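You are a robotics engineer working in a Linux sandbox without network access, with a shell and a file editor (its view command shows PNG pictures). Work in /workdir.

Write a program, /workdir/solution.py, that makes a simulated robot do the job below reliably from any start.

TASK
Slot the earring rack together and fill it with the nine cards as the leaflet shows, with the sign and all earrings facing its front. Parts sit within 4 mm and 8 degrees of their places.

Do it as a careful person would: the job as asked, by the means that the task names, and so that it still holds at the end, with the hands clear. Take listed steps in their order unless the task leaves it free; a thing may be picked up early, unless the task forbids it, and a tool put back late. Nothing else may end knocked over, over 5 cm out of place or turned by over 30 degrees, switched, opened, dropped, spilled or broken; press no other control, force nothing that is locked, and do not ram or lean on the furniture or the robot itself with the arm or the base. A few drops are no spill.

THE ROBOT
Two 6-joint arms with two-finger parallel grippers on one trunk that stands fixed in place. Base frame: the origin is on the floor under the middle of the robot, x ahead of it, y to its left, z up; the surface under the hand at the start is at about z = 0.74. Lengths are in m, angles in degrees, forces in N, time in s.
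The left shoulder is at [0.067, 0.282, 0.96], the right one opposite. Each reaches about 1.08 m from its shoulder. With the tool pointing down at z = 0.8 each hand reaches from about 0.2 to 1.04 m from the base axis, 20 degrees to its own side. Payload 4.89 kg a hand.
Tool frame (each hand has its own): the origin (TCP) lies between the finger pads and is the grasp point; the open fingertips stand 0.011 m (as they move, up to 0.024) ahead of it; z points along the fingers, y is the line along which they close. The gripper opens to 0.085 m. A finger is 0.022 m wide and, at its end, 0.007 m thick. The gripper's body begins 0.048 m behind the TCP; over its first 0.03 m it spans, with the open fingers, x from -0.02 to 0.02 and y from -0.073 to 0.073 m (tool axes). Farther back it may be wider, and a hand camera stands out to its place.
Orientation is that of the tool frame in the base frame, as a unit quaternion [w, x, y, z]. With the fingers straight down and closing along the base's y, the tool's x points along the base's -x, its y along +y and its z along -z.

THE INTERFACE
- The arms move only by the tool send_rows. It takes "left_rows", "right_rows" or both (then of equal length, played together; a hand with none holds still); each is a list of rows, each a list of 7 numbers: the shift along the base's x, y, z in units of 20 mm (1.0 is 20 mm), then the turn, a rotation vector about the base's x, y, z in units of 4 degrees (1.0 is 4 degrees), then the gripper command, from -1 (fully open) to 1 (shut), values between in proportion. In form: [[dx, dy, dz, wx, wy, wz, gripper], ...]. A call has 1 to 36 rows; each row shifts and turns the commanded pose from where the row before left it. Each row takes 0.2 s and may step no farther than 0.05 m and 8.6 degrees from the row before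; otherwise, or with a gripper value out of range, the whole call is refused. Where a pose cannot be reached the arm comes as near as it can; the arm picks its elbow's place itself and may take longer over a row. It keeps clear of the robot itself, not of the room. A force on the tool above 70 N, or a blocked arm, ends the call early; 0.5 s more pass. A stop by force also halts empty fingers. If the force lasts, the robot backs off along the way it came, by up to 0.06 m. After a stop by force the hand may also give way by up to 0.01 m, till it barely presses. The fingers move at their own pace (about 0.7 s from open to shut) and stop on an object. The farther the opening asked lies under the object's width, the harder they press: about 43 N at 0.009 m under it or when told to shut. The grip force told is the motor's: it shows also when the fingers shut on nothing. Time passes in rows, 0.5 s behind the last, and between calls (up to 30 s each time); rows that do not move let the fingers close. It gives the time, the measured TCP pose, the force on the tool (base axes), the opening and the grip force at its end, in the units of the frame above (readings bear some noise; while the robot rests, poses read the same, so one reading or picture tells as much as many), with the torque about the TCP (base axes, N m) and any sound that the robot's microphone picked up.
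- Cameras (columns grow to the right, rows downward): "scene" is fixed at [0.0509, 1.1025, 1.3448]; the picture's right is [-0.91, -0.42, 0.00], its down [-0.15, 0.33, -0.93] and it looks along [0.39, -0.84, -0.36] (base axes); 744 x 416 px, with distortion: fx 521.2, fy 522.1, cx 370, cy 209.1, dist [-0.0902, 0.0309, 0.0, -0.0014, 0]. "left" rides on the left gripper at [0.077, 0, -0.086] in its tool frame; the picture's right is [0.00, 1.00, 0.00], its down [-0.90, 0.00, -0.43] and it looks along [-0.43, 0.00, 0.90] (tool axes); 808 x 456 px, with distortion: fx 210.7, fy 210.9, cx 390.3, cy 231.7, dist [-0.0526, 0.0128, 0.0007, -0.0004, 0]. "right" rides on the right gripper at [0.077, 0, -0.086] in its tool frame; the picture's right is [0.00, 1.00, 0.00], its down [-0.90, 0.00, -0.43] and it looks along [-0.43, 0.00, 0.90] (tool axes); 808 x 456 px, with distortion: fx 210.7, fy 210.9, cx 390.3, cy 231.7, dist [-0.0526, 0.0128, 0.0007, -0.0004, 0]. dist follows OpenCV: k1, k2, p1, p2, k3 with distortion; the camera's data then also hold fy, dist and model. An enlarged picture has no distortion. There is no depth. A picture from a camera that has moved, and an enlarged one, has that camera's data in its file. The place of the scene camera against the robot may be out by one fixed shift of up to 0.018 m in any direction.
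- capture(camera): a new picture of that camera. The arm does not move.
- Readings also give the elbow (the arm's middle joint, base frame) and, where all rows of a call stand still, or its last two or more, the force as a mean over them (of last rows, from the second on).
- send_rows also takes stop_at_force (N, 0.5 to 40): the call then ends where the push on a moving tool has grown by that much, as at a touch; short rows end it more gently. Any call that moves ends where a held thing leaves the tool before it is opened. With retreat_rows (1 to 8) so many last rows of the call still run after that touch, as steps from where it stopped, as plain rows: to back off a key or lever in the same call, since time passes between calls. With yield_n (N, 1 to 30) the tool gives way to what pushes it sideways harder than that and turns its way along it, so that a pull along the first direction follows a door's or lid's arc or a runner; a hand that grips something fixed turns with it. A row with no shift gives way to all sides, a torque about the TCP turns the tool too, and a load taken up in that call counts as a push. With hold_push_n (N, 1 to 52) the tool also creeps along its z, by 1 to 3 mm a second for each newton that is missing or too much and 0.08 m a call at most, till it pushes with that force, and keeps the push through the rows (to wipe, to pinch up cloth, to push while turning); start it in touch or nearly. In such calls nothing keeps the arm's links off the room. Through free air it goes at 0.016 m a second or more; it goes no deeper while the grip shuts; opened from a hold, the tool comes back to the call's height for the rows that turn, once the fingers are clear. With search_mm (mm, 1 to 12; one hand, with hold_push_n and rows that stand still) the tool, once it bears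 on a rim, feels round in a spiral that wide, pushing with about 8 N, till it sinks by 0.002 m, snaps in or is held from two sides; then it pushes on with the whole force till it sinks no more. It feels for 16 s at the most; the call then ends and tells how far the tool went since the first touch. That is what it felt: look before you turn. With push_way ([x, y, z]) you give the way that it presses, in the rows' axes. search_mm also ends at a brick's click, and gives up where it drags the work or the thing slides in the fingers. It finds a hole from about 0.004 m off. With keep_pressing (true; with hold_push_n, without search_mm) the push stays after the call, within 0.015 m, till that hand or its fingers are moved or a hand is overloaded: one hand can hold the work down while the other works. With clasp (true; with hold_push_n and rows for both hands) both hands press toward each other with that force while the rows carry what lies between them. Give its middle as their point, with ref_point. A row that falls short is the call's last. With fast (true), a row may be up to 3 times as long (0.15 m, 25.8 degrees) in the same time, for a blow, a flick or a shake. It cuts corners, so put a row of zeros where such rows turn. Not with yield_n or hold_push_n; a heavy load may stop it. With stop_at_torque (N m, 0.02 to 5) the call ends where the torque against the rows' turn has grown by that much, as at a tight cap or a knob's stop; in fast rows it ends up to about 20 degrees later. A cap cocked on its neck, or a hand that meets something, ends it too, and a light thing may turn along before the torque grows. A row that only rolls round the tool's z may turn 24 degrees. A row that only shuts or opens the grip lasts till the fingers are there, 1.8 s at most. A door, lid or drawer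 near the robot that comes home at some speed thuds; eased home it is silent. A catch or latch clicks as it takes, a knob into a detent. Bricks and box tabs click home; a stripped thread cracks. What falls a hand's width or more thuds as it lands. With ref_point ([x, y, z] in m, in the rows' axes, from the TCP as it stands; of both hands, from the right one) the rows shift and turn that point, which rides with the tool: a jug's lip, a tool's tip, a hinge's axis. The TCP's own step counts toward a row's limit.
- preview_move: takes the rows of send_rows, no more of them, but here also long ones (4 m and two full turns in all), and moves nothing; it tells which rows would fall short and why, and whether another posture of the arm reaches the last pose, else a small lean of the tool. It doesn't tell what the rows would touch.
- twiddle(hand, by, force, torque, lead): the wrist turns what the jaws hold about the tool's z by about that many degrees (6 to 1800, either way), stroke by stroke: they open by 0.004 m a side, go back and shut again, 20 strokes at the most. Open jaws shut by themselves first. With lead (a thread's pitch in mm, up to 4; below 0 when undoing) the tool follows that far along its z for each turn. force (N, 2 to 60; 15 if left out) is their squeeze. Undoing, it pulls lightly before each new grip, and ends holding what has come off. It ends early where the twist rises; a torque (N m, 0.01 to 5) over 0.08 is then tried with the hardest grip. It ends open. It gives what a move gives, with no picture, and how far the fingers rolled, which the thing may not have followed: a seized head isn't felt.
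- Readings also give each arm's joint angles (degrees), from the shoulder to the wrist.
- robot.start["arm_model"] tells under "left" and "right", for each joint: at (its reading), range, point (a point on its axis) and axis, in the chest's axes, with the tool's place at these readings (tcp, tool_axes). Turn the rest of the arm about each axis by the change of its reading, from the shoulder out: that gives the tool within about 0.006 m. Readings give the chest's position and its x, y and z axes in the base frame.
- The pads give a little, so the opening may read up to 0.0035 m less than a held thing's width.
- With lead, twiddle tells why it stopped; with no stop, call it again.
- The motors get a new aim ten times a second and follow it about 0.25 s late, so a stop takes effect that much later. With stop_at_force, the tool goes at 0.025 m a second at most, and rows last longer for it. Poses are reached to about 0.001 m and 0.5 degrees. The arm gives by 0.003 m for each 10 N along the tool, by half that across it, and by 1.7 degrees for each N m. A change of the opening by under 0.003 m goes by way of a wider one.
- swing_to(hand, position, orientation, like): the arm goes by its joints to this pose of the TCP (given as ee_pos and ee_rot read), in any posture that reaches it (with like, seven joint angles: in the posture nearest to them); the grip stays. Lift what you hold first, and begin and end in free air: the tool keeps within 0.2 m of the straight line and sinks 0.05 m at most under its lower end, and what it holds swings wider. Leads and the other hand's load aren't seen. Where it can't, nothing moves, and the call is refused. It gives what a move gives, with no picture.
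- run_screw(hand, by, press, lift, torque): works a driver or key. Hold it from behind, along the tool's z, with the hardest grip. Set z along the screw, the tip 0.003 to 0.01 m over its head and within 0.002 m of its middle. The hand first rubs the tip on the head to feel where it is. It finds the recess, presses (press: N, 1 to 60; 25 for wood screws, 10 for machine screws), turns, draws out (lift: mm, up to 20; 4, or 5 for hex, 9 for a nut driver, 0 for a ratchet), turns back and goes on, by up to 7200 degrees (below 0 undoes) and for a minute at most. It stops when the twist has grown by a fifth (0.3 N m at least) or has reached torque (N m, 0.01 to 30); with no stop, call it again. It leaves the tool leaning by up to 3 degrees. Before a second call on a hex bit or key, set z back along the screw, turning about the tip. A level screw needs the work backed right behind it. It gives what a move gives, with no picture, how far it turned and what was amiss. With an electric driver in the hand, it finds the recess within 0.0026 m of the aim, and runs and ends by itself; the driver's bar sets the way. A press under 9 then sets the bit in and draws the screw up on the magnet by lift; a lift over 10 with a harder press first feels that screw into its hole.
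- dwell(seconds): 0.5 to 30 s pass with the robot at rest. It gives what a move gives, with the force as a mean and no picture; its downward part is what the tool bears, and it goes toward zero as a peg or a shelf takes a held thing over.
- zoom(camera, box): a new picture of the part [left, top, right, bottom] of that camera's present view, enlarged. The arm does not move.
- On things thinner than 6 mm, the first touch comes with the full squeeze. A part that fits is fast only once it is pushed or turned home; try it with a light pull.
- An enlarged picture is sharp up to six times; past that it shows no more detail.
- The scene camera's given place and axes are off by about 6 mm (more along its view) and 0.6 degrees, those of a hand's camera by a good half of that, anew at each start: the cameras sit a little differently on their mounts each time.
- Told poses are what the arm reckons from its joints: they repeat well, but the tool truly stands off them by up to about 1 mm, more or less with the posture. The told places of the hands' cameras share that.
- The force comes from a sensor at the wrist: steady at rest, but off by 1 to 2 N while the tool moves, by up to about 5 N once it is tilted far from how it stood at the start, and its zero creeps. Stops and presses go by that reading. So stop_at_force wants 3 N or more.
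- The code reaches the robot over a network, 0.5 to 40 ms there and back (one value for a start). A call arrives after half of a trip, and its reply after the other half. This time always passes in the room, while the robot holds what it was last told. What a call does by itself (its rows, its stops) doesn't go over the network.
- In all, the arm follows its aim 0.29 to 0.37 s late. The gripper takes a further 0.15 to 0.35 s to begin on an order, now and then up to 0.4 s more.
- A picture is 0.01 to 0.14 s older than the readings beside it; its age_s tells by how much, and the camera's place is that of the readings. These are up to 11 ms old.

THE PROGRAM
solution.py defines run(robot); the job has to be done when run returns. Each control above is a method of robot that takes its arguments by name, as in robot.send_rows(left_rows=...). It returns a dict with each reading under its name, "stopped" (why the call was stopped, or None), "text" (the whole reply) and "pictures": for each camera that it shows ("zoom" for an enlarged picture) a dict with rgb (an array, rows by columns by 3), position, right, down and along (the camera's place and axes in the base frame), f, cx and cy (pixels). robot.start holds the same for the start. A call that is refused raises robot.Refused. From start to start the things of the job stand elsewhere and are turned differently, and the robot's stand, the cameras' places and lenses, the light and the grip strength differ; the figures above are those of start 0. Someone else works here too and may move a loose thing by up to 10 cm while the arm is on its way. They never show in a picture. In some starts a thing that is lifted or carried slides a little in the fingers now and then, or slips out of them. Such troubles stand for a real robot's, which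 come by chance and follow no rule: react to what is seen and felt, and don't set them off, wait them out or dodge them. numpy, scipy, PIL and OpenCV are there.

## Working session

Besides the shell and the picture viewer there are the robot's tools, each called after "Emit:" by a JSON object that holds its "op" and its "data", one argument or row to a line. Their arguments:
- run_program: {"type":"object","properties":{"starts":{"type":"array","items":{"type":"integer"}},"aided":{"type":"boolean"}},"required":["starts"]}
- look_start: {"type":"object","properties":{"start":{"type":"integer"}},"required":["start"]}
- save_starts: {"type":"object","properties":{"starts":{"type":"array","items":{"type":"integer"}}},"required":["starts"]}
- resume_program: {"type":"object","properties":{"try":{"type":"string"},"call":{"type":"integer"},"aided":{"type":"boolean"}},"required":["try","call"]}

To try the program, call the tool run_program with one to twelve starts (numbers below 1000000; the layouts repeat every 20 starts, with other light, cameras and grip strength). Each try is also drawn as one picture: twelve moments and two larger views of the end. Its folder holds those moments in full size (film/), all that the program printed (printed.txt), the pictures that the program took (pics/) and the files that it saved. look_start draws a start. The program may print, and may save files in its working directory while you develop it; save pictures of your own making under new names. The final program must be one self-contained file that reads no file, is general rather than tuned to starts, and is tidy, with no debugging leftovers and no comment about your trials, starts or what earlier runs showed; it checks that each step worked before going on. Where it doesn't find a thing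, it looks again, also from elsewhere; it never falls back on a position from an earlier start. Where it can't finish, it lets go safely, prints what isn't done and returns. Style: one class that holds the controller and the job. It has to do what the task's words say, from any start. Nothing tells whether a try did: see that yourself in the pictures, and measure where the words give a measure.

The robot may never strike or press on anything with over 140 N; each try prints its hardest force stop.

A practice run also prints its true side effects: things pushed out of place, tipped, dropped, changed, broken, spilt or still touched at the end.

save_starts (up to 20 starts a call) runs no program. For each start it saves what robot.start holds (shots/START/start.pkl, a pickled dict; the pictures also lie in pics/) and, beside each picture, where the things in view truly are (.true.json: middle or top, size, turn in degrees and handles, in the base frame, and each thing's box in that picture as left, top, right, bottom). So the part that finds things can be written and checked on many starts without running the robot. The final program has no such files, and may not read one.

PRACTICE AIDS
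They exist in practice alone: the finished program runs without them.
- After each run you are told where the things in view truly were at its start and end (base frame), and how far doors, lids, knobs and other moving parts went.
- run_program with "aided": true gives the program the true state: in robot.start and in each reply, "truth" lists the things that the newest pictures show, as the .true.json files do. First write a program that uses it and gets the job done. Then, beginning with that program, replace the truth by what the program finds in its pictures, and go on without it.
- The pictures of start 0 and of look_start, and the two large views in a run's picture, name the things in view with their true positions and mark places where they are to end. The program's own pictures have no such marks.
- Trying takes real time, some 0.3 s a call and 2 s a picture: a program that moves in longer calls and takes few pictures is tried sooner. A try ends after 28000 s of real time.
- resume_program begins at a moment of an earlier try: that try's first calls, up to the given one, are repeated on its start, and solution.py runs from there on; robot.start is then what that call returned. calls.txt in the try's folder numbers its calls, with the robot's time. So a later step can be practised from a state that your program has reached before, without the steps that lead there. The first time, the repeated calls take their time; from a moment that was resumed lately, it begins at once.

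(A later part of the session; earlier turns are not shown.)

```bash
cd /workdir && wc -l src/*.py && cat src/p0_head.py && cat build.sh stress.sh final.sh
```

```text
   120 src/dbg.py
   386 src/p0_head.py
   422 src/p1_motion.py
   187 src/p2_find.py
   263 src/p3_stock.py
   561 src/p4_job.py
  1939 total
"""Slots the earring rack together and fills it with the nine cards, as its leaflet shows.

Lengths are in millimetres and angles in degrees; a pose is a 4 x 4 matrix in the robot's base frame.
Every part has its own frame: x along the rack's width, y towards its back, z up.
"""
import itertools
from types import SimpleNamespace

import cv2
import numpy as np
from scipy.optimize import least_squares
from scipy.spatial.transform import Rotation


def shift(x=0.0, y=0.0, z=0.0):
    pose = np.eye(4)
    pose[:3, 3] = x, y, z
    return pose


def turn(x=0.0, y=0.0, z=0.0):
    """The pose that turns by this rotation vector."""
    pose = np.eye(4)
    pose[:3, :3] = Rotation.from_rotvec([x, y, z], degrees=True).as_matrix()
    return pose


def to_pose(six):
    """The pose for a shift followed by a rotation vector."""
    return shift(*six[:3]) @ turn(*six[3:])


def to_six(pose):
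    return np.r_[pose[:3, 3], Rotation.from_matrix(pose[:3, :3]).as_rotvec(degrees=True)]


def inv(pose):
    return np.linalg.inv(pose)


def carry(pose, points):
    """Points of a pose's own frame, in the frame that the pose is given in."""
    return np.asarray(points, float) @ pose[:3, :3].T + pose[:3, 3]


def unit(vector):
    return vector / np.maximum(np.linalg.norm(vector, axis=-1, keepdims=True), 1e-9)


def heading(pose):
    return np.degrees(np.arctan2(pose[1, 0], pose[0, 0]))


def upright(pose):
    """A pose with nothing left of its turn but its heading."""
    return shift(*pose[:3, 3]) @ turn(z=heading(pose))


def stance(pose):
    """A pose without the slight lean that a part has in its slot."""
    return upright(pose) if pose[2, 2] > np.cos(np.radians(3.5)) else pose


def grid(xs, ys, zs):
    return np.array(list(itertools.product(xs, ys, zs)), float).reshape(-1, 3)


def rectangle(half_x, half_y, z, x=0.0, y=0.0):
    return np.array([[x + i * half_x, y + j * half_y, z] for i, j in ((-1, -1), (1, -1), (1, 1), (-1, 1))])


def rim(half_x, half_y, z):
    """Points some 20 mm apart round a rectangle."""
    xs, ys = (np.linspace(-half, half, int(half / 10) + 2) for half in (half_x, half_y))
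    return np.r_[grid(xs, (-half_y, half_y), [z]), grid((-half_x, half_x), ys[1:-1], [z])]


def loft(first, second, first_cap, second_cap):
    """Edges (both ends and the normals of both faces) of the walls between two polygons."""
    ahead = np.roll(first, -1, axis=0)
    walls = unit(np.cross(ahead - first, second - first))
    edges = []
    for k, wall in enumerate(walls):
        edges.append([first[k], ahead[k], wall, first_cap])
        edges.append([second[k], second[(k + 1) % len(walls)], wall, second_cap])
        edges.append([first[k], second[k], wall, walls[k - 1]])
    return np.array(edges, float)


def block(half_x, half_y, low, high):
    """Edges of an upright box."""
    return loft(rectangle(half_x, half_y, low), rectangle(half_x, half_y, high), (0, 0, -1), (0, 0, 1))


def flat(half_x, half_y, z, x, y):
    """Edges of a rectangle on a face that looks up."""
    ends = rectangle(half_x, half_y, z, x, y)
    return np.array([[a, b, (0, 0, 1), (0, 0, 1)] for a, b in zip(ends, np.roll(ends, -1, axis=0))], float)


def slot(half_x, half_y, top, chamfer, x=0.0, y=0.0):
    """Edges of the chamfered mouth of a slot."""
    mouth = rectangle(half_x + chamfer, half_y + chamfer, top, x, y)
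    throat = rectangle(half_x, half_y, top - chamfer, x, y)
    edges = loft(mouth, throat, (0, 0, 1), (0, 0, 0))
    return edges[np.arange(len(edges)) % 3 != 2]


def shape(edges, boxes):
    """A model: the edges that a picture may show, and boxes (low and high corner) that fill it."""
    low, high = np.array(boxes, float).reshape(-1, 2, 3).transpose(1, 0, 2)
    return SimpleNamespace(edges=np.concatenate([np.zeros((0, 4, 3)), *edges]), centres=(low + high) / 2,
                           halves=np.abs(high - low) / 2, axes=np.tile(np.eye(3), (len(low), 1, 1)))


def solid(half_x, half_y, low, high, slots=()):
    return shape([block(half_x, half_y, low, high), *slots], [(-half_x, -half_y, low, half_x, half_y, high)])


def joined(members):
    """One model from pairs of a model and its pose."""
    columns = [(np.concatenate([carry(pose, model.edges[:, :2]), model.edges[:, 2:] @ pose[:3, :3].T], axis=1),
                carry(pose, model.centres), model.halves, model.axes @ pose[:3, :3].T)
               for model, pose in [(shape([], []), shift()), *members]]
    edges, centres, halves, axes = (np.concatenate(column) for column in zip(*columns))
    return SimpleNamespace(edges=edges, centres=centres, halves=halves, axes=axes)


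def gap(first, second):
    """A lower bound, up to 30 mm, of the distance between two models."""
    offsets = first.centres[:, None] - second.centres
    outside = np.abs(np.einsum("jkl,ijl->ijk", second.axes, offsets)) - second.halves
    i, j = np.nonzero(outside.max(axis=2) - np.linalg.norm(first.halves, axis=1)[:, None] < 30)
    a, b = first.axes[i], second.axes[j]
    ways = unit(np.concatenate([a, b, np.cross(a[:, :, None], b[:, None]).reshape(-1, 9, 3)], axis=1))
    extents = sum(np.einsum("pwk,pk->pw", np.abs(ways @ axes.transpose(0, 2, 1)), halves)
                  for axes, halves in ((a, first.halves[i]), (b, second.halves[j])))
    return (np.abs(np.einsum("pwk,pk->pw", ways, offsets[i, j])) - extents).max(axis=1).min(initial=30)


def corners(model):
    signs = grid((-1, 1), (-1, 1), (-1, 1))
    return (model.centres[:, None] + (signs * model.halves[:, None]) @ model.axes).reshape(-1, 3)


def middle(model):
    """The middle of the box round a model's edges."""
    ends = model.edges[:, :2].reshape(-1, 3)
    return (ends.min(axis=0) + ends.max(axis=0)) / 2


def extent(model):
    """Half the size of the box round a model's edges."""
    return model.edges[:, :2].reshape(-1, 3).max(axis=0) - middle(model)


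def along_edges(model, count):
    """Points spread evenly over a model's edges, and the edges' directions there."""
    ways = model.edges[:, 1] - model.edges[:, 0]
    lengths = np.r_[0, np.cumsum(np.linalg.norm(ways, axis=1))]
    edge, shares = np.divmod(np.interp((np.arange(count) + 0.3) * lengths[-1] / count, lengths, np.arange(len(lengths))), 1)
    return model.edges[edge.astype(int), 0] + shares[:, None] * ways[edge.astype(int)], unit(ways[edge.astype(int)])


def within_boxes(model, count):
    """Points spread over a model's inside."""
    points = (corners(model).reshape(-1, 8, 3) + model.centres[:, None]).reshape(-1, 3) / 2
    areas = np.cumsum(np.repeat(model.halves.prod(axis=1) / model.halves.min(axis=1), 8))
    return points[np.searchsorted(areas, (np.arange(count) + 0.5) * areas[-1] / count)]


def vivid(colours):
    """Whether these colours stand out from all greys, woods and browns."""
    return np.abs(colours[..., 1] - colours[..., 0] / 7) > 0.13


def fingertip(opening):
    """How far the fingertips stand ahead of the tool's origin."""
    return 11 + 13 * np.sqrt(max(1 - (opening / OPEN) ** 2, 0))


def hand_shape(opening, with_camera=True):
    """Boxes round a gripper, in its tool frame."""
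    half, tip = opening / 2, fingertip(opening)
    boxes = [(-21, -45, -95, 21, 45, -46), (-31, -45, -95, 31, 45, -78),
             (-43, -50, -190, 43, 50, -86), (-58, -58, -300, 58, 58, -190)]
    boxes += [(30, -20, -139, 104, 20, -80)] * with_camera
    for side in (-1, 1):
        for x, inner, outer, back, front in (
                (11.5, -0.3, half + 9, tip - 15, tip), (12, -0.3, half + 13, tip - 42, tip - 15),
                (20, -3, half + 33, -48, tip - 37), (20, -12, 0.7 * half + 48, -95, tip - 57),
                (20, -12, 0.3 * half + 64, -95, tip - 70)):
            boxes.append((-x, side * max(half + inner, min(half - 0.3, 6)), back, x, side * outer, front))
    return shape([], boxes)


def corner_shape(ahead, right):
    """The table and the two walls behind it."""
    return shape([], [(200, -900, TABLE - 40, 1400, 900, TABLE), (ahead, -900, 0, 1400, 900, 2000),
                      (-900, -1400, 0, 1400, right, 2000)])


def pointing(x, y, z, yaw=0.0, tilt=0.0):
    """A tool that points down, its camera on the side of -x; tilted away from that side, then turned about z."""
    return shift(x, y, z) @ turn(z=yaw) @ turn(y=180 - tilt)


def on_tiptoe(tool):
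    """A tool's pose, shifted so that the lowest part of its shut fingertips lies at the origin."""
    tips = carry(tool, FINGERTIPS)
    return shift(*-tips[tips[:, 2] < tips[:, 2].min() + 0.1].mean(axis=0)) @ tool


def grasps(width, opening, spots, yaws, tilts):
    """Ways to hold an upright part from above: at spots (cost, and where the fingertips go), with tilts (cost, angle)."""
    return [SimpleNamespace(cost=cost + more, pose=pointing(*spot, yaw, tilt) @ shift(z=-24),
                            width=width, opening=opening, shut=0)
            for cost, *spot in spots for yaw in yaws for more, tilt in tilts]


def pinches(model, axis, width, opening, spots, depth, cost=0, shut=0):
    """Ways to hold a part from any side: the fingers close along one of its axes, their tips this deep past a spot."""
    frame = {"x": turn(z=90), "y": shift(), "z": turn(x=90)}[axis]
    poses = [shift(*spot) @ frame @ turn(y=angle) @ turn(z=flip) @ shift(z=depth - fingertip(width))
             for spot in spots for angle in range(0, 360, 15) for flip in (0, 180)]
    return [SimpleNamespace(cost=cost, pose=pose, width=width, opening=opening, shut=shut)
            for pose in poses if gap(joined([(hand_shape(width + 1), pose)]), model) > 0]


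def earring_pinches():
    """Ways to hold a card by both its earrings, with the fingertips, or their corners, just clear of its face."""
    poses = [(lean, shift(0, -0.9, 26) @ turn(x=lean - 90) @ turn(z=flip) @ shift(-11 * np.sign(lean * flip), 0, -fingertip(32)))
             for lean in (0, 32, -32, 45, -45) for flip in (90, -90)]
    return [SimpleNamespace(cost=4 + abs(lean) / 3, pose=pose, width=32, opening=39, shut=26) for lean, pose in poses]


def panel_shape():
    """A stepped side panel, with three notches for the rails and one for the sign."""
    outline, boxes, front = [(-70, 0)], [], -70
    for y, floor in STEPS:
        back = min(y + 20, 50)
        outline += [(front, floor + 6), (y - 12.5, floor + 6), (y - 11.3, floor + 4.8), (y - 11.3, floor),
                    (y + 11.3, floor), (y + 11.3, floor + 4.8), (y + 12.5, floor + 6), (back, floor + 6)]
        boxes += [(front, 0, 70, floor), (front, 0, y - 11.6, floor + 5.6), (y + 11.6, 0, 70, floor + 5.6)]
        front = back
    outline += [(50, 200), (56.5, 200), (57.7, 198.8), (57.7, 178), (62.3, 178), (62.3, 198.8), (63.5, 200),
                (70, 200), (70, 0)]
    boxes += [(50, 0, 70, 178), (50, 0, 57.4, 199.6), (62.6, 0, 70, 199.6)]
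    right, left = (np.array([(x, y, z) for y, z in outline]) for x in (4.5, -4.5))
    return shape([loft(right, left, (1, 0, 0), (-1, 0, 0))], [(-4.5, a, b, 4.5, c, d) for a, b, c, d in boxes])


def notched(half_y, height, depth, slots=()):
    """A bar as wide as the rack, with a notch in its underside for each panel."""
    outline = [(-112, 0)]
    for x in PANEL_XS:
        outline += [(x - 4.8, 0), (x - 4.8, depth), (x + 4.8, depth), (x + 4.8, 0)]
    outline += [(112, 0), (112, height), (-112, height)]
    front, back = (np.array([(x, y, z) for x, z in outline], float) for y in (-half_y, half_y))
    spans = ((-112, -89.8), (-80.2, 80.2), (89.8, 112))
    boxes = [(-112, -half_y, depth, 112, half_y, height - 1.7 * bool(slots))]
    return shape([loft(front, back, (0, -1, 0), (0, 1, 0)), *slots],
                 boxes + [(a, -half_y, 0, b, half_y, depth) for a, b in spans])


TABLE = 740.0
OPEN = 85.3
PANEL_XS = (-85.0, 85.0)
STEPS = ((-48.0, 30.0), (-8.0, 60.0), (32.0, 90.0))    # middle and floor of a panel's notches
SLOT_XS = (-64.0, 0.0, 64.0)
TRAY_SLOTS = grid((-72, 0, 72), (-40, 0, 40), [0])

# The origin is the middle of the underside; the base's lies on the level of its slots' floors.
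BASE = shape([block(115, 80, -6, 12), flat(30, 4, 12.3, 0, -72)] + [slot(4.8, 70.3, 12, 1.2, x) for x in PANEL_XS],
             [(-115, -80, -6, 115, 80, 10.6)])
PANEL = panel_shape()
RAIL = notched(11, 23, 5, [slot(23.05, 0.9, 23, 1.5, x) for x in SLOT_XS])
CARD = shape([block(22.5, 0.7, 0, 64)], [(-22.5, -0.7, 0, 22.5, 0.7, 64)]
             + [(x - 5, -5.1, 16, x + 5, -0.7, 38) for x in (-11, 11)])
SIGN = notched(2, 46, 6)
MODELS = {"base": BASE, "panel": PANEL, "rail": RAIL, "card": CARD, "sign": SIGN,
          "card holder": solid(105, 58.5, -6, 10, [flat(23.1, 1.1, 10, x, y) for x, y, _ in TRAY_SLOTS]),
          "panel holder": solid(55, 78, -6, 10, [slot(4.8, 70.3, 10, 1.2, x) for x in (-27, 27)]),
          "sign holder": solid(125, 25, -6, 10, [flat(112.6, 2.4, 10, 0, 0)]),
          "leaflet": joined([(solid(215, 1, 0, 308), turn(x=-30))])}
SAG = turn(x=2)    # a card leans forward in its slot under its earrings' weight
CARD_DEPTH = 11.0
HOVER = 32.0    # height over its seat's mouth to which a part is carried

RELEASE = 10.0    # by how much the fingers open to let a part go
STAND_OFF = 120.0    # how far a hand stays back while the other one travels
SEESAW = 34.0    # the angle at which a face-down card rests on one earring and one edge
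RAISED = 40.0    # the angle to which it is then lifted by its other edge
TOLERANCE = (3, 3, 4, 5, 4, 4)    # how far a part may be seen to stand off its seat
SKIMS = (1.8, 19.3)    # heights at which fingertips pass just over the table, and over the base and the holders

# How shut fingers may stand to press an edge at +x down (leaning away from the card), and to push towards +x (with a cost).
FINGERTIPS = grid((-11, 11), (-7, 7), [24])    # the corners of the shut fingers' ends
PRESSERS = [turn(z=swing) @ turn(y=42) @ pointing(0, 0, 0, yaw) for swing in range(-90, 91, 30) for yaw in (0, 90, 180, 270)]
PRESSERS += [turn(y=3) @ pointing(0, 0, 0, yaw) for yaw in (0, 180)]
PUSHERS = [(abs(aside) + abs(back) / 2 + {0: 10, 90: 0}.get(yaw % 180, 30),
            on_tiptoe(turn(x=aside) @ turn(y=back) @ pointing(0, 0, 0, yaw)))
           for yaw in range(0, 360, 45) for aside in (0, 15, -15, 30, -30) for back in (0, 18, 36, -18)
           if yaw % 90 == 0 or not aside + back]

# For each kind of part: how far it is lifted out, how deep it goes in, where its front is vividly coloured, the
# ways to hold it for putting it in, and further ways to take it up when it has fallen.
SLIGHT_TILTS = [(abs(tilt) / 5, tilt) for tilt in (0, 10, -10, 20, -20)]
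KINDS = {
    "panel": SimpleNamespace(
        lift=45, depth=12, marks=grid([], [], []),
        grasps=grasps(9, 30, [(0, 0, -6, 33), (3, 0, 34, 63), (4, 0, -46, 18)], [90],
                      [(abs(tilt - 15) / 8, tilt) for tilt in range(5, 60, 10)])
        + grasps(9, 30, [(8, 0, 60, 166)], (90, -90), [(abs(tilt) / 8, tilt) for tilt in range(-30, 31, 15)]),
        pinches=pinches(PANEL, "x", 9, 26, [(0, -52, 16), (0, 0, 16), (0, 52, 16), (0, 55, 75), (0, 60, 120), (0, 60, 170)], 5)
        + pinches(PANEL, "y", 20, 36, [(0, 60, 116), (0, 60, 150)], 3.3)),
    "rail": SimpleNamespace(
        lift=45, depth=6, marks=grid([], [], []),
        grasps=grasps(22, 42, [(0, 0, 0, 7), (3, 25, 0, 7), (3, -25, 0, 7)], (0, 180), SLIGHT_TILTS),
        pinches=[grasp for cost, xs in ((0, (-50, 50)), (4, (-95, 0, 95))) for axis, width in (("y", 22), ("z", 23))
                 for grasp in pinches(RAIL, axis, width, 38, grid(xs, [0], [11.5]), 3, cost)]),
    "card": SimpleNamespace(
        lift=38, depth=CARD_DEPTH, marks=grid((-12, -10, 10, 12), [-5.3], (22, 25, 28)),
        grasps=grasps(1.4, 17, [(0, 0, 0, 50), (1, 8, 0, 50), (1, -8, 0, 50)], (0, 180), SLIGHT_TILTS),
        pinches=pinches(CARD, "y", 1.4, 13, grid((-14, 0, 14), [0], (7, 57)), 3)
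        + earring_pinches(),
        edge_pinches=[grasp for grasp in pinches(CARD, "y", 1.4, 20, grid((-13, 13), [0], (4, 60)), 3)
                      if grasp.pose[0, 2] * grasp.pose[0, 3] < -33.5]),
    "sign": SimpleNamespace(
        lift=48, depth=22, marks=grid(range(-88, 89, 16), [-2.2], (14, 32)),
        grasps=grasps(4, 24, [(0, -10, 0, 23)], [0], SLIGHT_TILTS) + grasps(4, 24, [(0, 10, 0, 23)], [180], SLIGHT_TILTS),
        pinches=pinches(SIGN, "y", 4, 20, grid((-95, -50, 50, 95), [0], [23]), -5)
        + pinches(SIGN, "z", 46, 58, grid((-45, 45), [0], [23]), 1.7, 2)),
}

# The leaflet's steps: the parts and their places in the base's frame.
LEAFLET_STEPS = [
    ("panel", [shift(x) for x in PANEL_XS]),
    *(("rail", [shift(0, y, floor - 5), shift(0, y, floor - 5) @ turn(z=180)]) for y, floor in STEPS),
    *((colour + " card", [shift(x, y, floor + 18 - CARD_DEPTH) for x in SLOT_XS])
      for colour, (y, floor) in zip(("black", "white", "brown"), STEPS)),
    ("sign", [shift(0, 60, 172)]),
]

# Colours as ranges of warmth, greenness and brightness (logarithms, against the table's).
TINTS = {"table": ((-0.3, 0.08), (-0.06, 0.06), (-9, 9)), "grey": ((0.08, 0.33), (-0.08, 0.05), (-0.9, 9)),
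         "paper": ((0.15, 0.6), (-0.04, 0.15), (-0.6, 9)), "wood": ((0.38, 0.82), (0.03, 0.2), (-1.2, 9)),
         "brown": ((0.82, 1.4), (-0.1, 0.1), (-9, 9)), "green": ((-0.3, 0.5), (0.1, 0.6), (-9, -0.4)),
         "black card": ((0.06, 0.5), (-0.06, 0.15), (-9, -0.15)), "white card": ((0.14, 0.55), (-0.05, 0.055), (-1.3, 9)),
         "brown card": ((0.5, 1.15), (0.01, 0.18), (-1.3, 9)), "any wood": ((0.15, 1.0), (0, 0.25), (-9, 9))}

# Points of each kind of thing that show a colour (weight above 0), or do not.
PROBES = {
    "base": [("brown", 1, rim(106, 71, 12)), ("brown", -1, rim(124, 89, 12))],
    "rail": [("wood", 1, rim(106, 6, 23)), ("wood", -1, rim(122, 22, 23))],
    "panel": [("wood", 0.6, grid([0], range(-60, 61, 20), [25])), ("wood", 0.6, grid([0], [60], (90, 140, 185)))],
    "panel holder": [("wood", -1, rim(55, 88, 25)), ("grey", 0.4, rim(45, 76, 10))],
    "sign": [("green", 0.7, grid(range(-90, 91, 15), [0], [28])), ("wood", 0.5, grid(range(-105, 106, 15), [0], [46]))],
    "sign holder": [("grey", 0.5, rim(119, 19, 10)), ("table", -0.3, rim(119, 19, 10)),
                    ("table", 0.3, rim(134, 34, 10)), ("grey", -0.5, rim(134, 34, 10))],
    "card": [],
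    "card holder": [("grey", 0.7, np.r_[rim(100, 52, 10), grid((-36, 36), range(-40, 41, 20), [10])]),
                    ("table", -0.5, rim(100, 52, 10)), ("table", 0.5, rim(115, 67, 10)), ("grey", -0.5, rim(115, 67, 10))],
    "leaflet": [(tint, weight, carry(turn(x=-30), points)) for tint, weight, points in (
        ("paper", 1, grid(range(-208, 209, 26), [0], (6, 100))), ("paper", 0.3, grid((-208, 208), [0], (200, 300))),
        ("paper", -1, np.r_[grid(range(-200, 201, 40), [0], [-10]), grid((-225, 225), [0], (6, 100, 200))]))],
}

# What there is to find: how many, the height of its origin over the table, and what stands in it.
STOCK = {"base": (1, 6, None, ()), "rail": (3, 0, None, ()), "leaflet": (1, 1, None, ()),
         "panel holder": (1, 6, "panel", ((-27, 0, 0), (27, 0, 0))), "sign holder": (1, 6, "sign", ((0, 0, 0),)),
         "card holder": (1, 6, "card", TRAY_SLOTS)}

CUBE_TURNS = np.array([turn(*vector) for vector in Rotation.create_group("O").as_rotvec(degrees=True)])
DIRECTIONS = 12    # into how many classes the directions of edges are sorted
CAMERA = shift(77, 0, -86.2) @ turn(y=-25.5) @ turn(z=90)    # a hand's camera in its tool frame
SIDE = {"left": 1, "right": -1}
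OTHER = {"left": "right", "right": "left"}
SHOULDER = {hand: np.array([60, 420 * side, 960]) for hand, side in SIDE.items()}
UPPER_ARM, FOREARM = 425.0, 392.0


class Setback(Exception):
    """A step did not work out."""


cd /workdir; cat src/p*.py src/dbg.py > solution.py; python -m py_compile solution.py && echo built
cd /workdir; cat src/p*.py src/dbg.py > solution.py; echo "DROP, DROP_AT, SEED, CAP = $1, (0.05, 0.95), $2, 24" >> solution.py; python -m py_compile solution.py && echo built
python3 - <<'P'
import glob,re
s=''.join(open(f).read().rstrip('\n')+'\n'+('\n\n' if 'p0' in f or 'p4' in f else '\n') for f in sorted(glob.glob('/workdir/src/p*.py')))
s=re.sub(r'(?m)^ *self\.note\(.*\n','',s)
s+='def run(robot):\n    RackBuilder(robot).run()\n'
compile(s,'solution.py','exec'); open('/workdir/solution.py','w').write(s); print('final', s.count('\n'), 'lines')
P
```

```bash
cd /workdir && cat src/p4_job.py
```

```text
    # ------------------------------------------------------------------ taking a part

    @staticmethod
    def backed(pose, length):
        """A tool pose drawn back and up in the plane between its fingers."""
        return shift(*(length * unit([0, 0, 1] - pose[2, 1] * pose[:3, 1]))) @ pose

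    def fits_hand(self, hand, pose, opening, rise, scenery, margin=2.5):
        """Whether the hand has room at this pose, and on the way up from it."""
        poses = [self.backed(pose, length) for length in np.linspace(0, rise, 5)]
        return all(self.reaches(hand, pose) for pose in poses) and self.room(hand, poses, hand_shape(opening), scenery) > margin

    def strain(self, hand, pose):
        """How unhandy a pose is: far on the other arm's side, at a stretch, or with the wrist wound up."""
        span = self.posture(hand, pose[:3, 3], pose[:3, 2]).span
        return max(-SIDE[hand] * pose[1, 3], 0) / 40 + max(span - 770, 0) / 12 + max(abs(self.roll(hand, pose)) - 140, 0) / 10

    def distrust(self, hand, grasp):
        """A cost for what has already gone wrong with this hand and this grasp."""
        return sum(3 + 12 * (tried is grasp) for side, tried in self.failed if side == hand)

    def can_take(self, hand, part, grasp, margin=2.5):
        """Whether a hand can get to a part, and round it alone, with its fingertips just clear of what the part rests on."""
        pose, lift, scenery = stance(part.pose) @ grasp.pose, KINDS[part.kind].lift, self.scenery(part)
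        return (self.fits_hand(hand, shift(z=2.5) @ pose, grasp.opening, lift, scenery, margin)
                and gap(joined([(hand_shape(grasp.width), shift(z=2.5) @ pose)]), scenery) > 0
                and self.accessible(hand, self.backed(pose, lift), hand_shape(grasp.opening)))

    def fits_seat(self, hand, part, grip, width, seat):
        """Whether a hand that holds a part at this pose has room to put it into this seat from above."""
        return grip[2, 2] < -0.5 and abs(grip[2, 1]) < 0.1 and self.fits_hand(
            hand, self.base.pose @ seat @ grip, width + RELEASE, KINDS[part.kind].depth + HOVER, self.scenery(part))

    def can_deliver(self, hand, part, grip, width, seat, start):
        """Whether a hand that holds a part at this pose can bring it from start to its seat, and get away."""
        scenery = self.scenery(part)
        hover = shift(z=KINDS[part.kind].depth + HOVER) @ self.base.pose @ seat @ grip
        laden = joined([(hand_shape(width), shift()), (part.model, inv(grip))])
        filled = joined([(scenery, shift()), (part.model, self.base.pose @ seat)])
        return (self.fits_seat(hand, part, grip, width, seat) and self.route(hand, start, hover, laden, scenery)
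                and self.route(hand, hover, self.parking(hand), hand_shape(width + RELEASE), filled))

    def plan(self, parts, seats):
        """The handiest way for one hand to bring one of these parts to one of these seats: hand, part and grasp."""
        kind = KINDS[parts[0].kind]
        options = []
        for hand, part, grasp, seat in itertools.product(SIDE, parts, kind.grasps, seats):
            strains = (self.strain(hand, shift(z=kind.lift) @ pose @ grasp.pose)
                       for pose in (stance(part.pose), self.base.pose @ seat))
            options.append((grasp.cost + sum(strains) + self.distrust(hand, grasp), hand, part, grasp, seat))
        for _, hand, part, grasp, seat in sorted(options, key=lambda option: option[0]):
            lifted = shift(z=kind.lift) @ stance(part.pose) @ grasp.pose
            if (lifted[2, 2] < -0.5 and gap(joined([(hand_shape(50), grasp.pose)]), part.model) > 3
                    and self.fits_seat(hand, part, grasp.pose, grasp.width, seat) and self.can_take(hand, part, grasp)
                    and self.can_deliver(hand, part, grasp.pose, grasp.width, seat, lifted)):
                return hand, part, grasp
        return None

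    def plan_pinch(self, part):
        """The handiest way to get hold of a part in any way at all: hand, part and grasp."""
        options = []
        for hand, grasp in itertools.product(SIDE, KINDS[part.kind].pinches):
            pose = part.pose @ grasp.pose
            if pose[2, 2] < -0.55 and self.distrust(hand, grasp) < 6:
                options.append((grasp.cost + 10 * pose[2, 2] + self.strain(hand, pose) + self.distrust(hand, grasp), hand, grasp))
        options.sort(key=lambda option: option[0])
        return next(((hand, part, grasp) for margin in (2.5, 1) for _, hand, grasp in options
                     if self.can_take(hand, part, grasp, margin)), None)

    def grip(self, hand, part, grasp):
        """Shuts the fingers on a part, and takes it for the hand's load if they hold it and nothing more."""
        self.set_jaws(hand, grasp.shut)
        if not self.holds(hand, grasp) or self.opening(hand) > 1.1 * grasp.width + 0.9:
            self.set_jaws(hand, grasp.opening)
            return False
        slip = to_six(inv(self.tool(hand)) @ stance(part.pose) @ grasp.pose) * [1, 0, 1, 0, 1, 0]
        part.grasp, part.held, part.host = grasp, to_pose(slip) @ inv(grasp.pose), None
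        self.load[hand], self.load[OTHER[hand]] = part, None
        return True

    def pick(self, hand, part, grasp):
        """Looks at a part from close by, takes hold of it and lifts it clear."""
        lift, holder = KINDS[part.kind].lift, part.host or part
        self.jaws[hand] = grasp.opening
        if not self.make_way(hand, self.backed(stance(part.pose) @ grasp.pose, lift)):
            self.failed.append((hand, grasp))
            raise Setback("the %s hand has no free way" % hand)
        view = self.picture(hand, carry(holder.pose, corners(self.group_model(holder))))
        former, untouched = holder.pose, holder.origin is None
        seen = self.refit([view], holder, (3, 3, 0.7, 0.1, 0.1, 1.5), (5, 5, 0, 0, 0, 2), reach=100 * untouched)
        if untouched and (not seen or np.linalg.norm((holder.pose - former)[:3, 3]) > 12):
            self.shift_group(holder, former)
            self.find_again(hand, holder)
            raise Setback("the %s was not where it had been" % part.name)
        part.origin = part.origin or (holder, inv(holder.pose) @ part.pose)
        aim = self.corrected(hand, stance(part.pose) @ grasp.pose)
        arrived = self.move(hand, self.backed(aim, lift - 6), aim, speed=7, rest=1, stop_at_force=7)
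        arrived = arrived or np.linalg.norm((self.tool(hand) - aim)[:3, 3]) < 2.5
        if arrived and self.grip(hand, part, grasp):
            ways = [shift(z=lift) @ self.aim[hand], self.backed(self.aim[hand], lift)]
            rooms = [self.room(hand, self.between(hand, self.aim[hand], way, 8)[2:], self.outline(hand), self.scenery())
                     for way in ways]
            if self.move(hand, ways[int(np.argmax(rooms))], speed=12, rest=0, stop_at_force=14):
                return
            self.let_go(hand, self.tool(hand) @ part.held)
        else:
            self.go(hand, self.backed(aim, lift), speed=15)
        self.failed.append((hand, grasp))
        part.host, part.astray = None, True
        raise Setback("the %s could not be taken" % part.name)

    def let_go(self, hand, pose):
        """Opens the fingers round the held part, which now rests at this pose, and draws them up."""
        part, self.load[hand] = self.load[hand], None
        part.pose = pose
        self.set_jaws(hand, part.grasp.width + RELEASE)
        self.go(hand, self.backed(self.aim[hand], KINDS[part.kind].depth + HOVER), speed=15)

    # ------------------------------------------------------------------ parts that lie where no hand gets hold of them

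    @staticmethod
    def tipped(card, side, angle):
        """The pose of a card that lay face down, tipped over its earring towards one side, then over its edge."""
        over_earring, over_edge = shift(16 * side, -5.1), shift(22.5 * side, -0.7)
        return (card @ over_earring @ turn(z=-side * min(angle, SEESAW)) @ inv(over_earring)
                @ over_edge @ turn(z=-side * max(angle - SEESAW, 0)) @ inv(over_edge))

    def plan_tipping(self, card):
        """For a card that lies face down: the hand that presses one edge down, its poses, and the other's grasp."""
        scenery, shut, options = self.scenery(card), hand_shape(0), []
        for hand, side in itertools.product(SIDE, (1, -1)):
            other, pinchers = OTHER[hand], []
            for grasp in KINDS["card"].edge_pinches:
                goal = self.tipped(card.pose, side, RAISED) @ grasp.pose
                way = [goal, goal @ shift(z=-40), goal @ shift(z=-STAND_OFF), self.withdrawn(goal)]
                if (grasp.pose[0, 2] * side > 0 and self.distrust(other, grasp) < 15
                        and self.room(other, way, hand_shape(grasp.opening), scenery) > 2.5):
                    pinchers.append((grasp, self.swept(other, way, hand_shape(grasp.opening))))
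            stages = [self.tipped(card.pose, side, angle) for angle in np.linspace(0, SEESAW, 4)]
            for presser in PRESSERS if pinchers else ():
                tool = turn(z=heading(card.pose) + 90 - 90 * side) @ presser
                corner = min(FINGERTIPS, key=lambda point: carry(tool, point) @ stages[-1][:3, 1])
                presses = [shift(*carry(stage, [19.3 * side, 0.7, 32])) @ tool @ shift(*-corner) for stage in stages]
                way = [presses[0], shift(z=30) @ presses[0], self.withdrawn(presses[-1])]
                if self.room(hand, way, shut, scenery) > 2.5:
                    space = self.swept(hand, way, shut)
                    options += [(clearance + self.lot.uniform(0, 10) - self.strain(hand, presses[0]),
                                 SimpleNamespace(hand=hand, side=side, presses=presses, grasp=grasp))
                                for grasp, pincher in pinchers if (clearance := min(gap(space, pincher), 10)) > 4]
        return max(options, key=lambda option: option[0])[1] if options else None

    @staticmethod
    def withdrawn(pose):
        return shift(z=30) @ pose @ shift(z=-45)

    def tip_up(self, card, tipping):
        """Presses a face-down card's edge to the table with one hand and takes the rising edge with the other."""
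        hand, other, side, grasp, lying = tipping.hand, OTHER[tipping.hand], tipping.side, tipping.grasp, card.pose
        self.jaws[hand], self.jaws[other] = 0, grasp.opening
        self.failed.append((other, grasp))
        self.travel(other, self.tipped(lying, side, RAISED) @ grasp.pose @ shift(z=-STAND_OFF))
        if not self.pass_by(hand, shift(z=30) @ tipping.presses[0]):
            raise Setback("the %s hand has no free way" % hand)
        points = carry(lying, middle(CARD) + grid(*[(-40, 40)] * 3))
        self.refit([self.picture(hand, points)], card, (2, 2, 0.01, 0.01, 0.01, 1), (4, 4, 0, 0, 0, 2))
        presses = [self.corrected(hand, card.pose @ inv(lying) @ press) for press in tipping.presses]
        card.pose, card.astray, edge = self.tipped(card.pose, side, SEESAW), True, shift(22.5 * side, -0.7, 32)
        self.go(hand, shift(z=4) @ presses[0], speed=8)
        self.move(hand, *presses, shift(z=-5) @ presses[-1], speed=1.2, stop_at_force=3.5)
        fit = self.fit_warily([self.picture(other, points), self.picture(hand, points)], CARD, card.pose, (2, 2, 2, 2, 2, 5),
                              (None, (5, 5, 0, 0, 0, 12)), self.obstacles(card), card.pose @ edge)
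        self.note("TIPPED", fit.match, fit.moved)
        if fit.match > 0.5 and abs(fit.moved[5]) < 7:
            card.pose = fit.pose @ edge @ turn(z=-side * (RAISED - SEESAW) - fit.moved[5]) @ inv(edge)
            goal = self.corrected(other, card.pose @ grasp.pose)
            self.go(other, goal @ shift(z=-35), speed=15)
            card.astray = not (self.move(other, goal, speed=6, stop_at_force=5) and self.grip(other, card, grasp))
        for arm in (hand, other):
            self.go(arm, self.withdrawn(self.aim[arm]), speed=15)
        if card.astray:
            raise Setback("the %s could not be taken by its raised edge" % card.name)
        self.failed.pop()

    def openness(self, part, places):
        """How far these places on the table lie from all other things, as far as both hands work well there."""
        outlines = along_edges(joined(self.obstacles(part)), 1500)[0][:, :2]
        distances = np.linalg.norm(places[:, None, :2] - outlines, axis=2).min(axis=1)
        stretch = np.max([np.linalg.norm((places - shoulder)[:, :2], axis=1) for shoulder in SHOULDER.values()], axis=0)
        return np.minimum(distances, 130) - 0.6 * np.maximum(stretch - 660, 0) - 5 * np.maximum(400 - places[:, 0], 0)

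    def pushes(self, part):
        """Free, straight pushes towards open table and away from where a part has lain, the best first: start and step."""
        centre, others = carry(part.pose, middle(part.model)), [joined([other]) for other in self.obstacles(part)]
        points, options = carry(part.pose, corners(part.model)) - centre, []
        lying = joined([(part.model, shift(z=3) @ part.pose)])
        heights = [TABLE + height for height in SKIMS] + [centre[2] + rise for rise in (0, 12) if centre[2] > TABLE + 22]
        for bearing, length in itertools.product(range(0, 360, 15), (25, 55, 90, 130)):
            way = turn(z=bearing)[:3, 0]
            moved = joined([(lying, shift(*(share * length * way))) for share in np.linspace(0.2, 1, 7)])
            if any(gap(moved, other) < min(gap(lying, other), 3) - 1.5 for other in others):
                continue
            merit = (self.openness(part, centre + length * way[None])[0] - 0.1 * length + self.lot.uniform(0, 20)
                     - sum(0.4 * max(120 - np.linalg.norm(centre + length * way - place), 0) for place in part.trail))
            for (cost, pusher), height in itertools.product(PUSHERS, heights):
                for nearer, aside in ((0, 0), *self.lot.uniform((-6, -22), (14, 22), (2, 2))):
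                    behind = shift((points @ way).min() - 15 + nearer, aside)
                    start = shift(*centre[:2], height) @ turn(z=bearing) @ behind @ pusher
                    options.append((cost + (height - TABLE) / 2 + 2 * abs(aside) - merit, start, (length + 8) * way))
        return [option[1:] for option in sorted(options, key=lambda option: option[0])]

    def plan_push(self, part):
        """The best push that a hand has room for: the hand, where it starts, and its step."""
        scenery, lying, shut = self.scenery(part), joined([(part.model, part.pose)]), hand_shape(0)
        for start, step in self.pushes(part):
            if gap(joined([(shut, shift(z=1.5) @ start)]), scenery) < 2.5:
                continue
            path = [shift(*(share * step + [0, 0, 1.5])) @ start for share in np.linspace(0, 1, 9)]
            descent = [shift(z=height) @ path[0] for height in (45, 30, 15, 0)]
            coming, pushing = (gap(joined([(shut, pose) for pose in poses]), lying) for poses in (descent, path))
< truncated lines 220-298 >
...seats."""
        part, other = self.load[hand], OTHER[hand]
        kind, giver = KINDS[part.kind], joined([(hand_shape(part.grasp.width + RELEASE), inv(part.held))])
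        free = [grasp for grasp in kind.grasps + kind.pinches if not grasp.shut
                and gap(joined([(hand_shape(grasp.opening), grasp.pose @ shift(z=-length)) for length in (0, 30)]), giver) > 2]
        handy = [grasp for grasp in kind.grasps if any(grasp is some for some in free)
                 and any(self.fits_seat(other, part, grasp.pose, grasp.width, seat) for seat in seats)]
        for options in filter(None, (handy, free)):
            stations = [(grasp.cost + self.distrust(other, grasp), grasp.pose) for grasp in options]
            k = self.meet(hand, stations, options[0].opening, STAND_OFF)
            if k is not None:
                break
        else:
            raise Setback("the %s cannot be passed to the other hand" % part.name)
        grasp, tool = options[k], self.tool(hand)
        self.jaws[other] = grasp.opening
        self.go(other, tool @ part.held @ grasp.pose @ shift(z=-45), speed=20)
        view = self.picture(other, carry(tool @ part.held, corners(part.model)), 14)
        fit = self.fit_warily([view], part.model, tool @ part.held, (1, 2, 1, 1, 0.5, 1), (None, (3, 5, 0, 0, 0, 3)),
                              self.obstacles(), tool @ part.held @ grasp.pose @ shift(z=18))
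        self.note("HANDOVER", other, round(fit.match, 2), fit.moved, "grasp", to_six(grasp.pose), "tools", tool[:3, 2:].T, self.tool(other)[:3, 2])
        part.sure = fit.match > 0.5
        part.pose = fit.pose if part.sure else tool @ part.held
        goal, width = self.corrected(other, stance(part.pose) @ grasp.pose), part.grasp.width
        if not (self.move(other, goal @ shift(z=-35), goal, speed=7, stop_at_force=5) and self.grip(other, part, grasp)):
            self.failed.append((other, grasp))
            part.sure = False
            self.go(other, goal @ shift(z=-STAND_OFF), speed=20)
            raise Setback("the %s hand did not get hold of the %s" % (other, part.name))
        self.set_jaws(hand, width + RELEASE)
        self.go(hand, self.aim[hand] @ shift(z=-STAND_OFF), speed=20)

    # ------------------------------------------------------------------ putting a part into its seat

    def post_watch(self, hand):
        """Brings the idle hand to where its camera sees the rack's front or back; tells whether it got there."""
        target, side = carry(self.base.pose, [0, 0, 110]), SIDE[hand]
        scenery = joined([(self.scenery(), shift()), (self.keep_out(OTHER[hand]), shift())])
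        posts = []
        for bearing, distance in itertools.product(range(65, 156, 10), (400, 470, 540)):
            pose = self.looking(target, side * bearing + 180, 30, distance)
            slant = max(0.8 - abs(np.sin(np.radians(side * bearing - heading(self.base.pose)))), 0)
            if self.reaches(hand, pose) and self.room(hand, [pose], self.outline(hand), scenery) > 22:
                there = np.allclose(pose, self.aim[hand], atol=0.03, rtol=0.02)
                posts.append((10 * slant + abs(bearing - 120) / 45 + abs(distance - 470) / 100 - 2 * there, there, pose))
        return any(there or self.pass_by(hand, pose) for _, there, pose in sorted(posts, key=lambda post: post[0])[:3])

    def second_view(self, hand, points):
        """The idle hand's picture of these points, put on the footing on which the rack's pose is known."""
        view = self.picture(hand, points, 14)
        fit = self.fit([view], self.group_model(self.base), self.base.pose, (1.5, 1.5, 1.5, 0.05, 0.05, 0.05),
                       (3, 3, 0, 0, 0, 0), self.loads(view))
        if fit.match > 0.4:
            view.told = self.base.pose @ inv(fit.pose) @ view.told
        return view

    def look_at_load(self, hand, seat, watched):
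        """Measures the rack, and how the part sits in the fingers; tells how far it has slid there, if it is seen."""
        part, tool = self.load[hand], self.tool(hand)
        points = np.r_[carry(self.base.pose @ seat, corners(part.model)), carry(tool @ part.held, corners(part.model))]
        views = [self.picture(hand, points, 14)]
        if not self.refit(views, self.base, (2, 2, 0.7, 0.1, 0.1, 0.6), (3, 3, 0, 0, 0, 0)):
            raise Setback("the rack was not where it had been")
        if watched:
            views.append(self.second_view(OTHER[hand], points))
        fit = self.fit_warily(views, part.model, tool @ part.held, (3, 0.5, 5, 0.4, 4, 0.4),
                              (None, (4, 0, 8, 0, 7, 0), (9, 0, 20, 0, 12, 0)), self.obstacles(), tool @ shift(z=14),
                              extent(part.model)[:2].max())
        self.note('LOAD', part.name, round(fit.match, 2), fit.moved)
        if fit.match <= 0.5:
            return None
        part.held = inv(tool) @ fit.pose
        return np.abs(fit.moved).max()

    def offset(self, hand, seat):
        """The held part's pose against its seat."""
        return to_six(inv(self.base.pose @ seat) @ self.tool(hand) @ self.load[hand].held)

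    def above(self, part, seat, height, aside=(0, 0)):
        """The pose of the hand that has its part this high over the mouth of a seat."""
        return self.base.pose @ seat @ shift(*aside, KINDS[part.kind].depth + height) @ inv(part.held)

    def sight(self, hand, seat, watched):
        """Looks at the held part just over its seat till it keeps still; tells whether it can be put in as it is held."""
        part = self.load[hand]
        for _ in range(3):
            self.move(hand, self.corrected(hand, self.above(part, seat, 12)), speed=10, stop_at_force=5)
            slide = self.look_at_load(hand, seat, watched)
            if slide is None:
                continue
            if slide < 3:
                break
            if slide > 10 and not self.fits_seat(hand, part, inv(part.held), part.grasp.width, seat):
                return False
        return slide is not None

    def insert(self, hand, seat, watched):
        """Lines the held part up by sight and feels it into its seat, a little aside if need be; tells whether it is in."""
        part = self.load[hand]
        half = min(np.abs(corners(part.model)[:, :2]).max(), PANEL_XS[1])
        for aside in ((0, 0), (0, 0), (1, 0.5), (-1, -0.5), (-1, 0.5), (1, -0.5)):
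            if not self.sight(hand, seat, watched):
                break
            for height in (3.5, 2.5, 2, 2):
                self.move(hand, self.corrected(hand, self.above(part, seat, height, aside)), speed=8, stop_at_force=6)
                error = self.offset(hand, seat) - [*aside, 0, 0, 0, 0]
                self.note("error", error)
                if np.hypot(*error[:2]) + half * np.radians(abs(error[5])) < 0.9 or self.now["stopped"]:
                    break
            for force, radius, pace in ((6, 0, 1.4), (11, 0.8, 0.6), (11, 0.8, 0.6)):
                rest = self.offset(hand, seat)[2]
                if rest > 1.8:
                    steps = np.arange(1, (rest + 3.5) / pace + 1)
                    self.play(hand, [shift(radius * np.cos(k), radius * np.sin(k), -pace * k) @ self.aim[hand] for k in steps],
                              stop_at_force=force)
                    self.note("pressed", self.offset(hand, seat))
            if abs(self.offset(hand, seat)[2]) > 1.8:
                self.look_at_load(hand, seat, watched)
            if abs(self.offset(hand, seat)[2]) < 1.8:
                return True
        return False

    def place(self, hand, part, seat):
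        """Carries the held part to its seat, puts it in, lets it go and checks that it sits."""
        self.travel(hand, self.above(part, seat, HOVER))
        watched = self.post_watch(OTHER[hand])
        view = self.picture(hand, carry(self.base.pose, corners(BASE)))
        if not self.refit([view], self.base, (3, 3, 0.7, 0.1, 0.1, 1.5), (5, 5, 0, 0, 0, 2)):
            self.find_again(hand, self.base)
            raise Setback("the rack was not where it had been")
        if not self.insert(hand, seat, watched):
            rise = (self.above(part, seat, HOVER) - self.aim[hand])[2, 3]
            self.go(hand, shift(z=rise) @ self.aim[hand], speed=12)
            self.failed.append((hand, part.grasp))
            part.sure = False
            raise Setback("the %s did not go in" % part.name)
        self.take_seat(part, seat)
        self.let_go(hand, part.pose)
        points = carry(part.pose, corners(part.model))
        view = self.second_view(OTHER[hand], points) if watched else self.picture(hand, points)
        if not (self.sits(part, [view]) or self.sits(part, self.views_round(points.mean(axis=0), 120))):
            part.host, part.seat, part.astray = None, None, True
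            raise Setback("the %s does not seem to sit in its place" % part.name)

    def take_seat(self, part, seat):
        """Enters a part as sitting in this seat."""
        part.host, part.seat, part.pose = self.base, seat, self.base.pose @ seat @ (SAG if part.kind == "card" else shift())

    def sits(self, part, views):
        """Whether these pictures show a part in its seat."""
        fit = self.fit_warily(views, part.model, part.pose, (1, 1, 3, 2, 2, 0.5), (None, (0, 0, 14, 6, 6, 0)),
                              self.obstacles(part), part.pose @ shift(*middle(part.model)))
        self.note('VERIFY', part.name, round(fit.match, 2), fit.moved)
        return fit.match > 0.45 and np.all(np.abs(fit.moved) < TOLERANCE)

    # ------------------------------------------------------------------ the job

    def free_seats(self, seats):
        taken = [thing.seat[:3, 3] for thing in self.things if thing.seat is not None]
        return [seat for seat in seats if not any(np.allclose(seat[:3, 3], place) for place in taken)]

    def fetch(self, name, seats):
        """Gets a part of this name into a hand, or at least nearer to that."""
        parts = [thing for thing in self.things if thing.name == name and thing.seat is None]
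        parts = [part for part in parts if part.origin is not None] or parts
        part = parts[0]
        if part.astray:
            self.locate(part, seats)
            pivot = shift(*middle(part.model))
            for seat in seats:
                if part.sure and np.all(np.abs(to_six(inv(self.base.pose @ seat @ pivot) @ part.pose @ pivot)) < TOLERANCE):
                    return self.take_seat(part, seat)
        choice = self.plan(parts, seats) or self.plan_pinch(part)
        tipping = not choice and part.kind == "card" and part.pose[2, 1] > 0.9999 and self.plan_tipping(part)
        if choice:
            self.pick(*choice)
        elif tipping:
            self.tip_up(part, tipping)
        elif part.host is None:
            self.nudge(part)
        else:
            raise Setback("no hand can take a %s" % name)

    def advance(self, name, seats):
        """Takes the next step towards bringing a part of this name into one of these seats."""
        hand = next((hand for hand in SIDE if self.load[hand] is not None), None)
        if hand is None:
            return self.fetch(name, seats)
        part = self.load[hand]
        if not part.sure:
            return self.examine(hand)
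        grip = inv(part.held)
        for seat in sorted(seats, key=lambda seat: self.strain(hand, shift(z=HOVER) @ self.base.pose @ seat @ grip)):
            if (self.distrust(hand, part.grasp) < 25
                    and self.can_deliver(hand, part, grip, part.grasp.width, seat, self.aim[hand])):
                return self.place(hand, part, seat)
        return self.hand_over(hand, seats)

    def fill(self, name, seats):
        """Brings one part of this name into one of these seats, and gives up when the same thing keeps going wrong."""
        self.failed, setbacks = [], []
        for _ in range(40):
            try:
                self.advance(name, seats)
            except Setback as setback:
                self.note("SETBACK", setback)
                setbacks.append(str(setback))
                if setbacks.count(setbacks[-1]) > 5:
                    raise
            if len(self.free_seats(seats)) < len(seats):
                return
        raise Setback("no %s could be brought into its place" % name)

    def inspect(self):
        """Looks the rack over, in which a loose rail or panel shows in what it carries; tells whether all sits well."""
        views = self.views_round(carry(self.base.pose, [0, 0, 100]), 140)
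        loose = [part for part in self.things if part.kind in ("card", "sign") and not self.sits(part, views)]
        for part in loose:
            part.host, part.seat, part.astray = None, None, True
        return not loose

    def assemble(self):
        """Takes the leaflet's steps in their order, and makes good what the last look shows to be amiss."""
        for hand in SIDE:
            self.go(hand, shift(z=max(1080 - self.aim[hand][2, 3], 0)) @ self.aim[hand])
        for hand in SIDE:
            self.go(hand, self.parking(hand))
        self.take_stock()
        for _ in range(3):
            for name, seats in LEAFLET_STEPS:
                while self.free_seats(seats):
                    self.fill(name, self.free_seats(seats))
            if self.inspect():
                return
        raise Setback("not all parts sit as they should")

    def set_down(self, hand):
        """Lowers what a hand holds onto free table, and lets it go."""
        part, pose = self.load[hand], self.aim[hand]
        foot = np.r_[carry(pose @ part.held, middle(part.model))[:2], carry(pose, corners(self.outline(hand)))[:, 2].min()]
        places = grid(range(360, 761, 40), range(-320, 321, 40), [TABLE + 20])
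        for place in places[np.argsort(-self.openness(part, places))[:30]]:
            goal = shift(*(place - foot)) @ pose
            if self.room(hand, [goal], self.outline(hand), self.scenery()) > 10 and self.make_way(hand, goal):
                self.move(hand, shift(z=-25) @ goal, speed=5, stop_at_force=4)
                return self.let_go(hand, self.tool(hand) @ part.held)
        raise Setback("there is no room to set the %s down" % part.name)

    def run(self):
        """Does the job, says how it went, and ends with both hands empty and clear."""
        try:
            self.assemble()
            print("The rack is put together and holds all nine cards.")
        except Exception as trouble:
            missing = dict.fromkeys(name for name, seats in LEAFLET_STEPS if self.free_seats(seats))
            print("Not finished: %s. Not in place: %s." % (trouble, ", ".join(missing)))
        for hand in SIDE:
            try:
                self.aim[hand] = self.tool(hand)
                if self.load[hand] is not None:
                    self.set_down(hand)
                self.park(hand)
            except Exception as trouble:
                print("The %s hand is not clear: %s." % (hand, trouble))
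```

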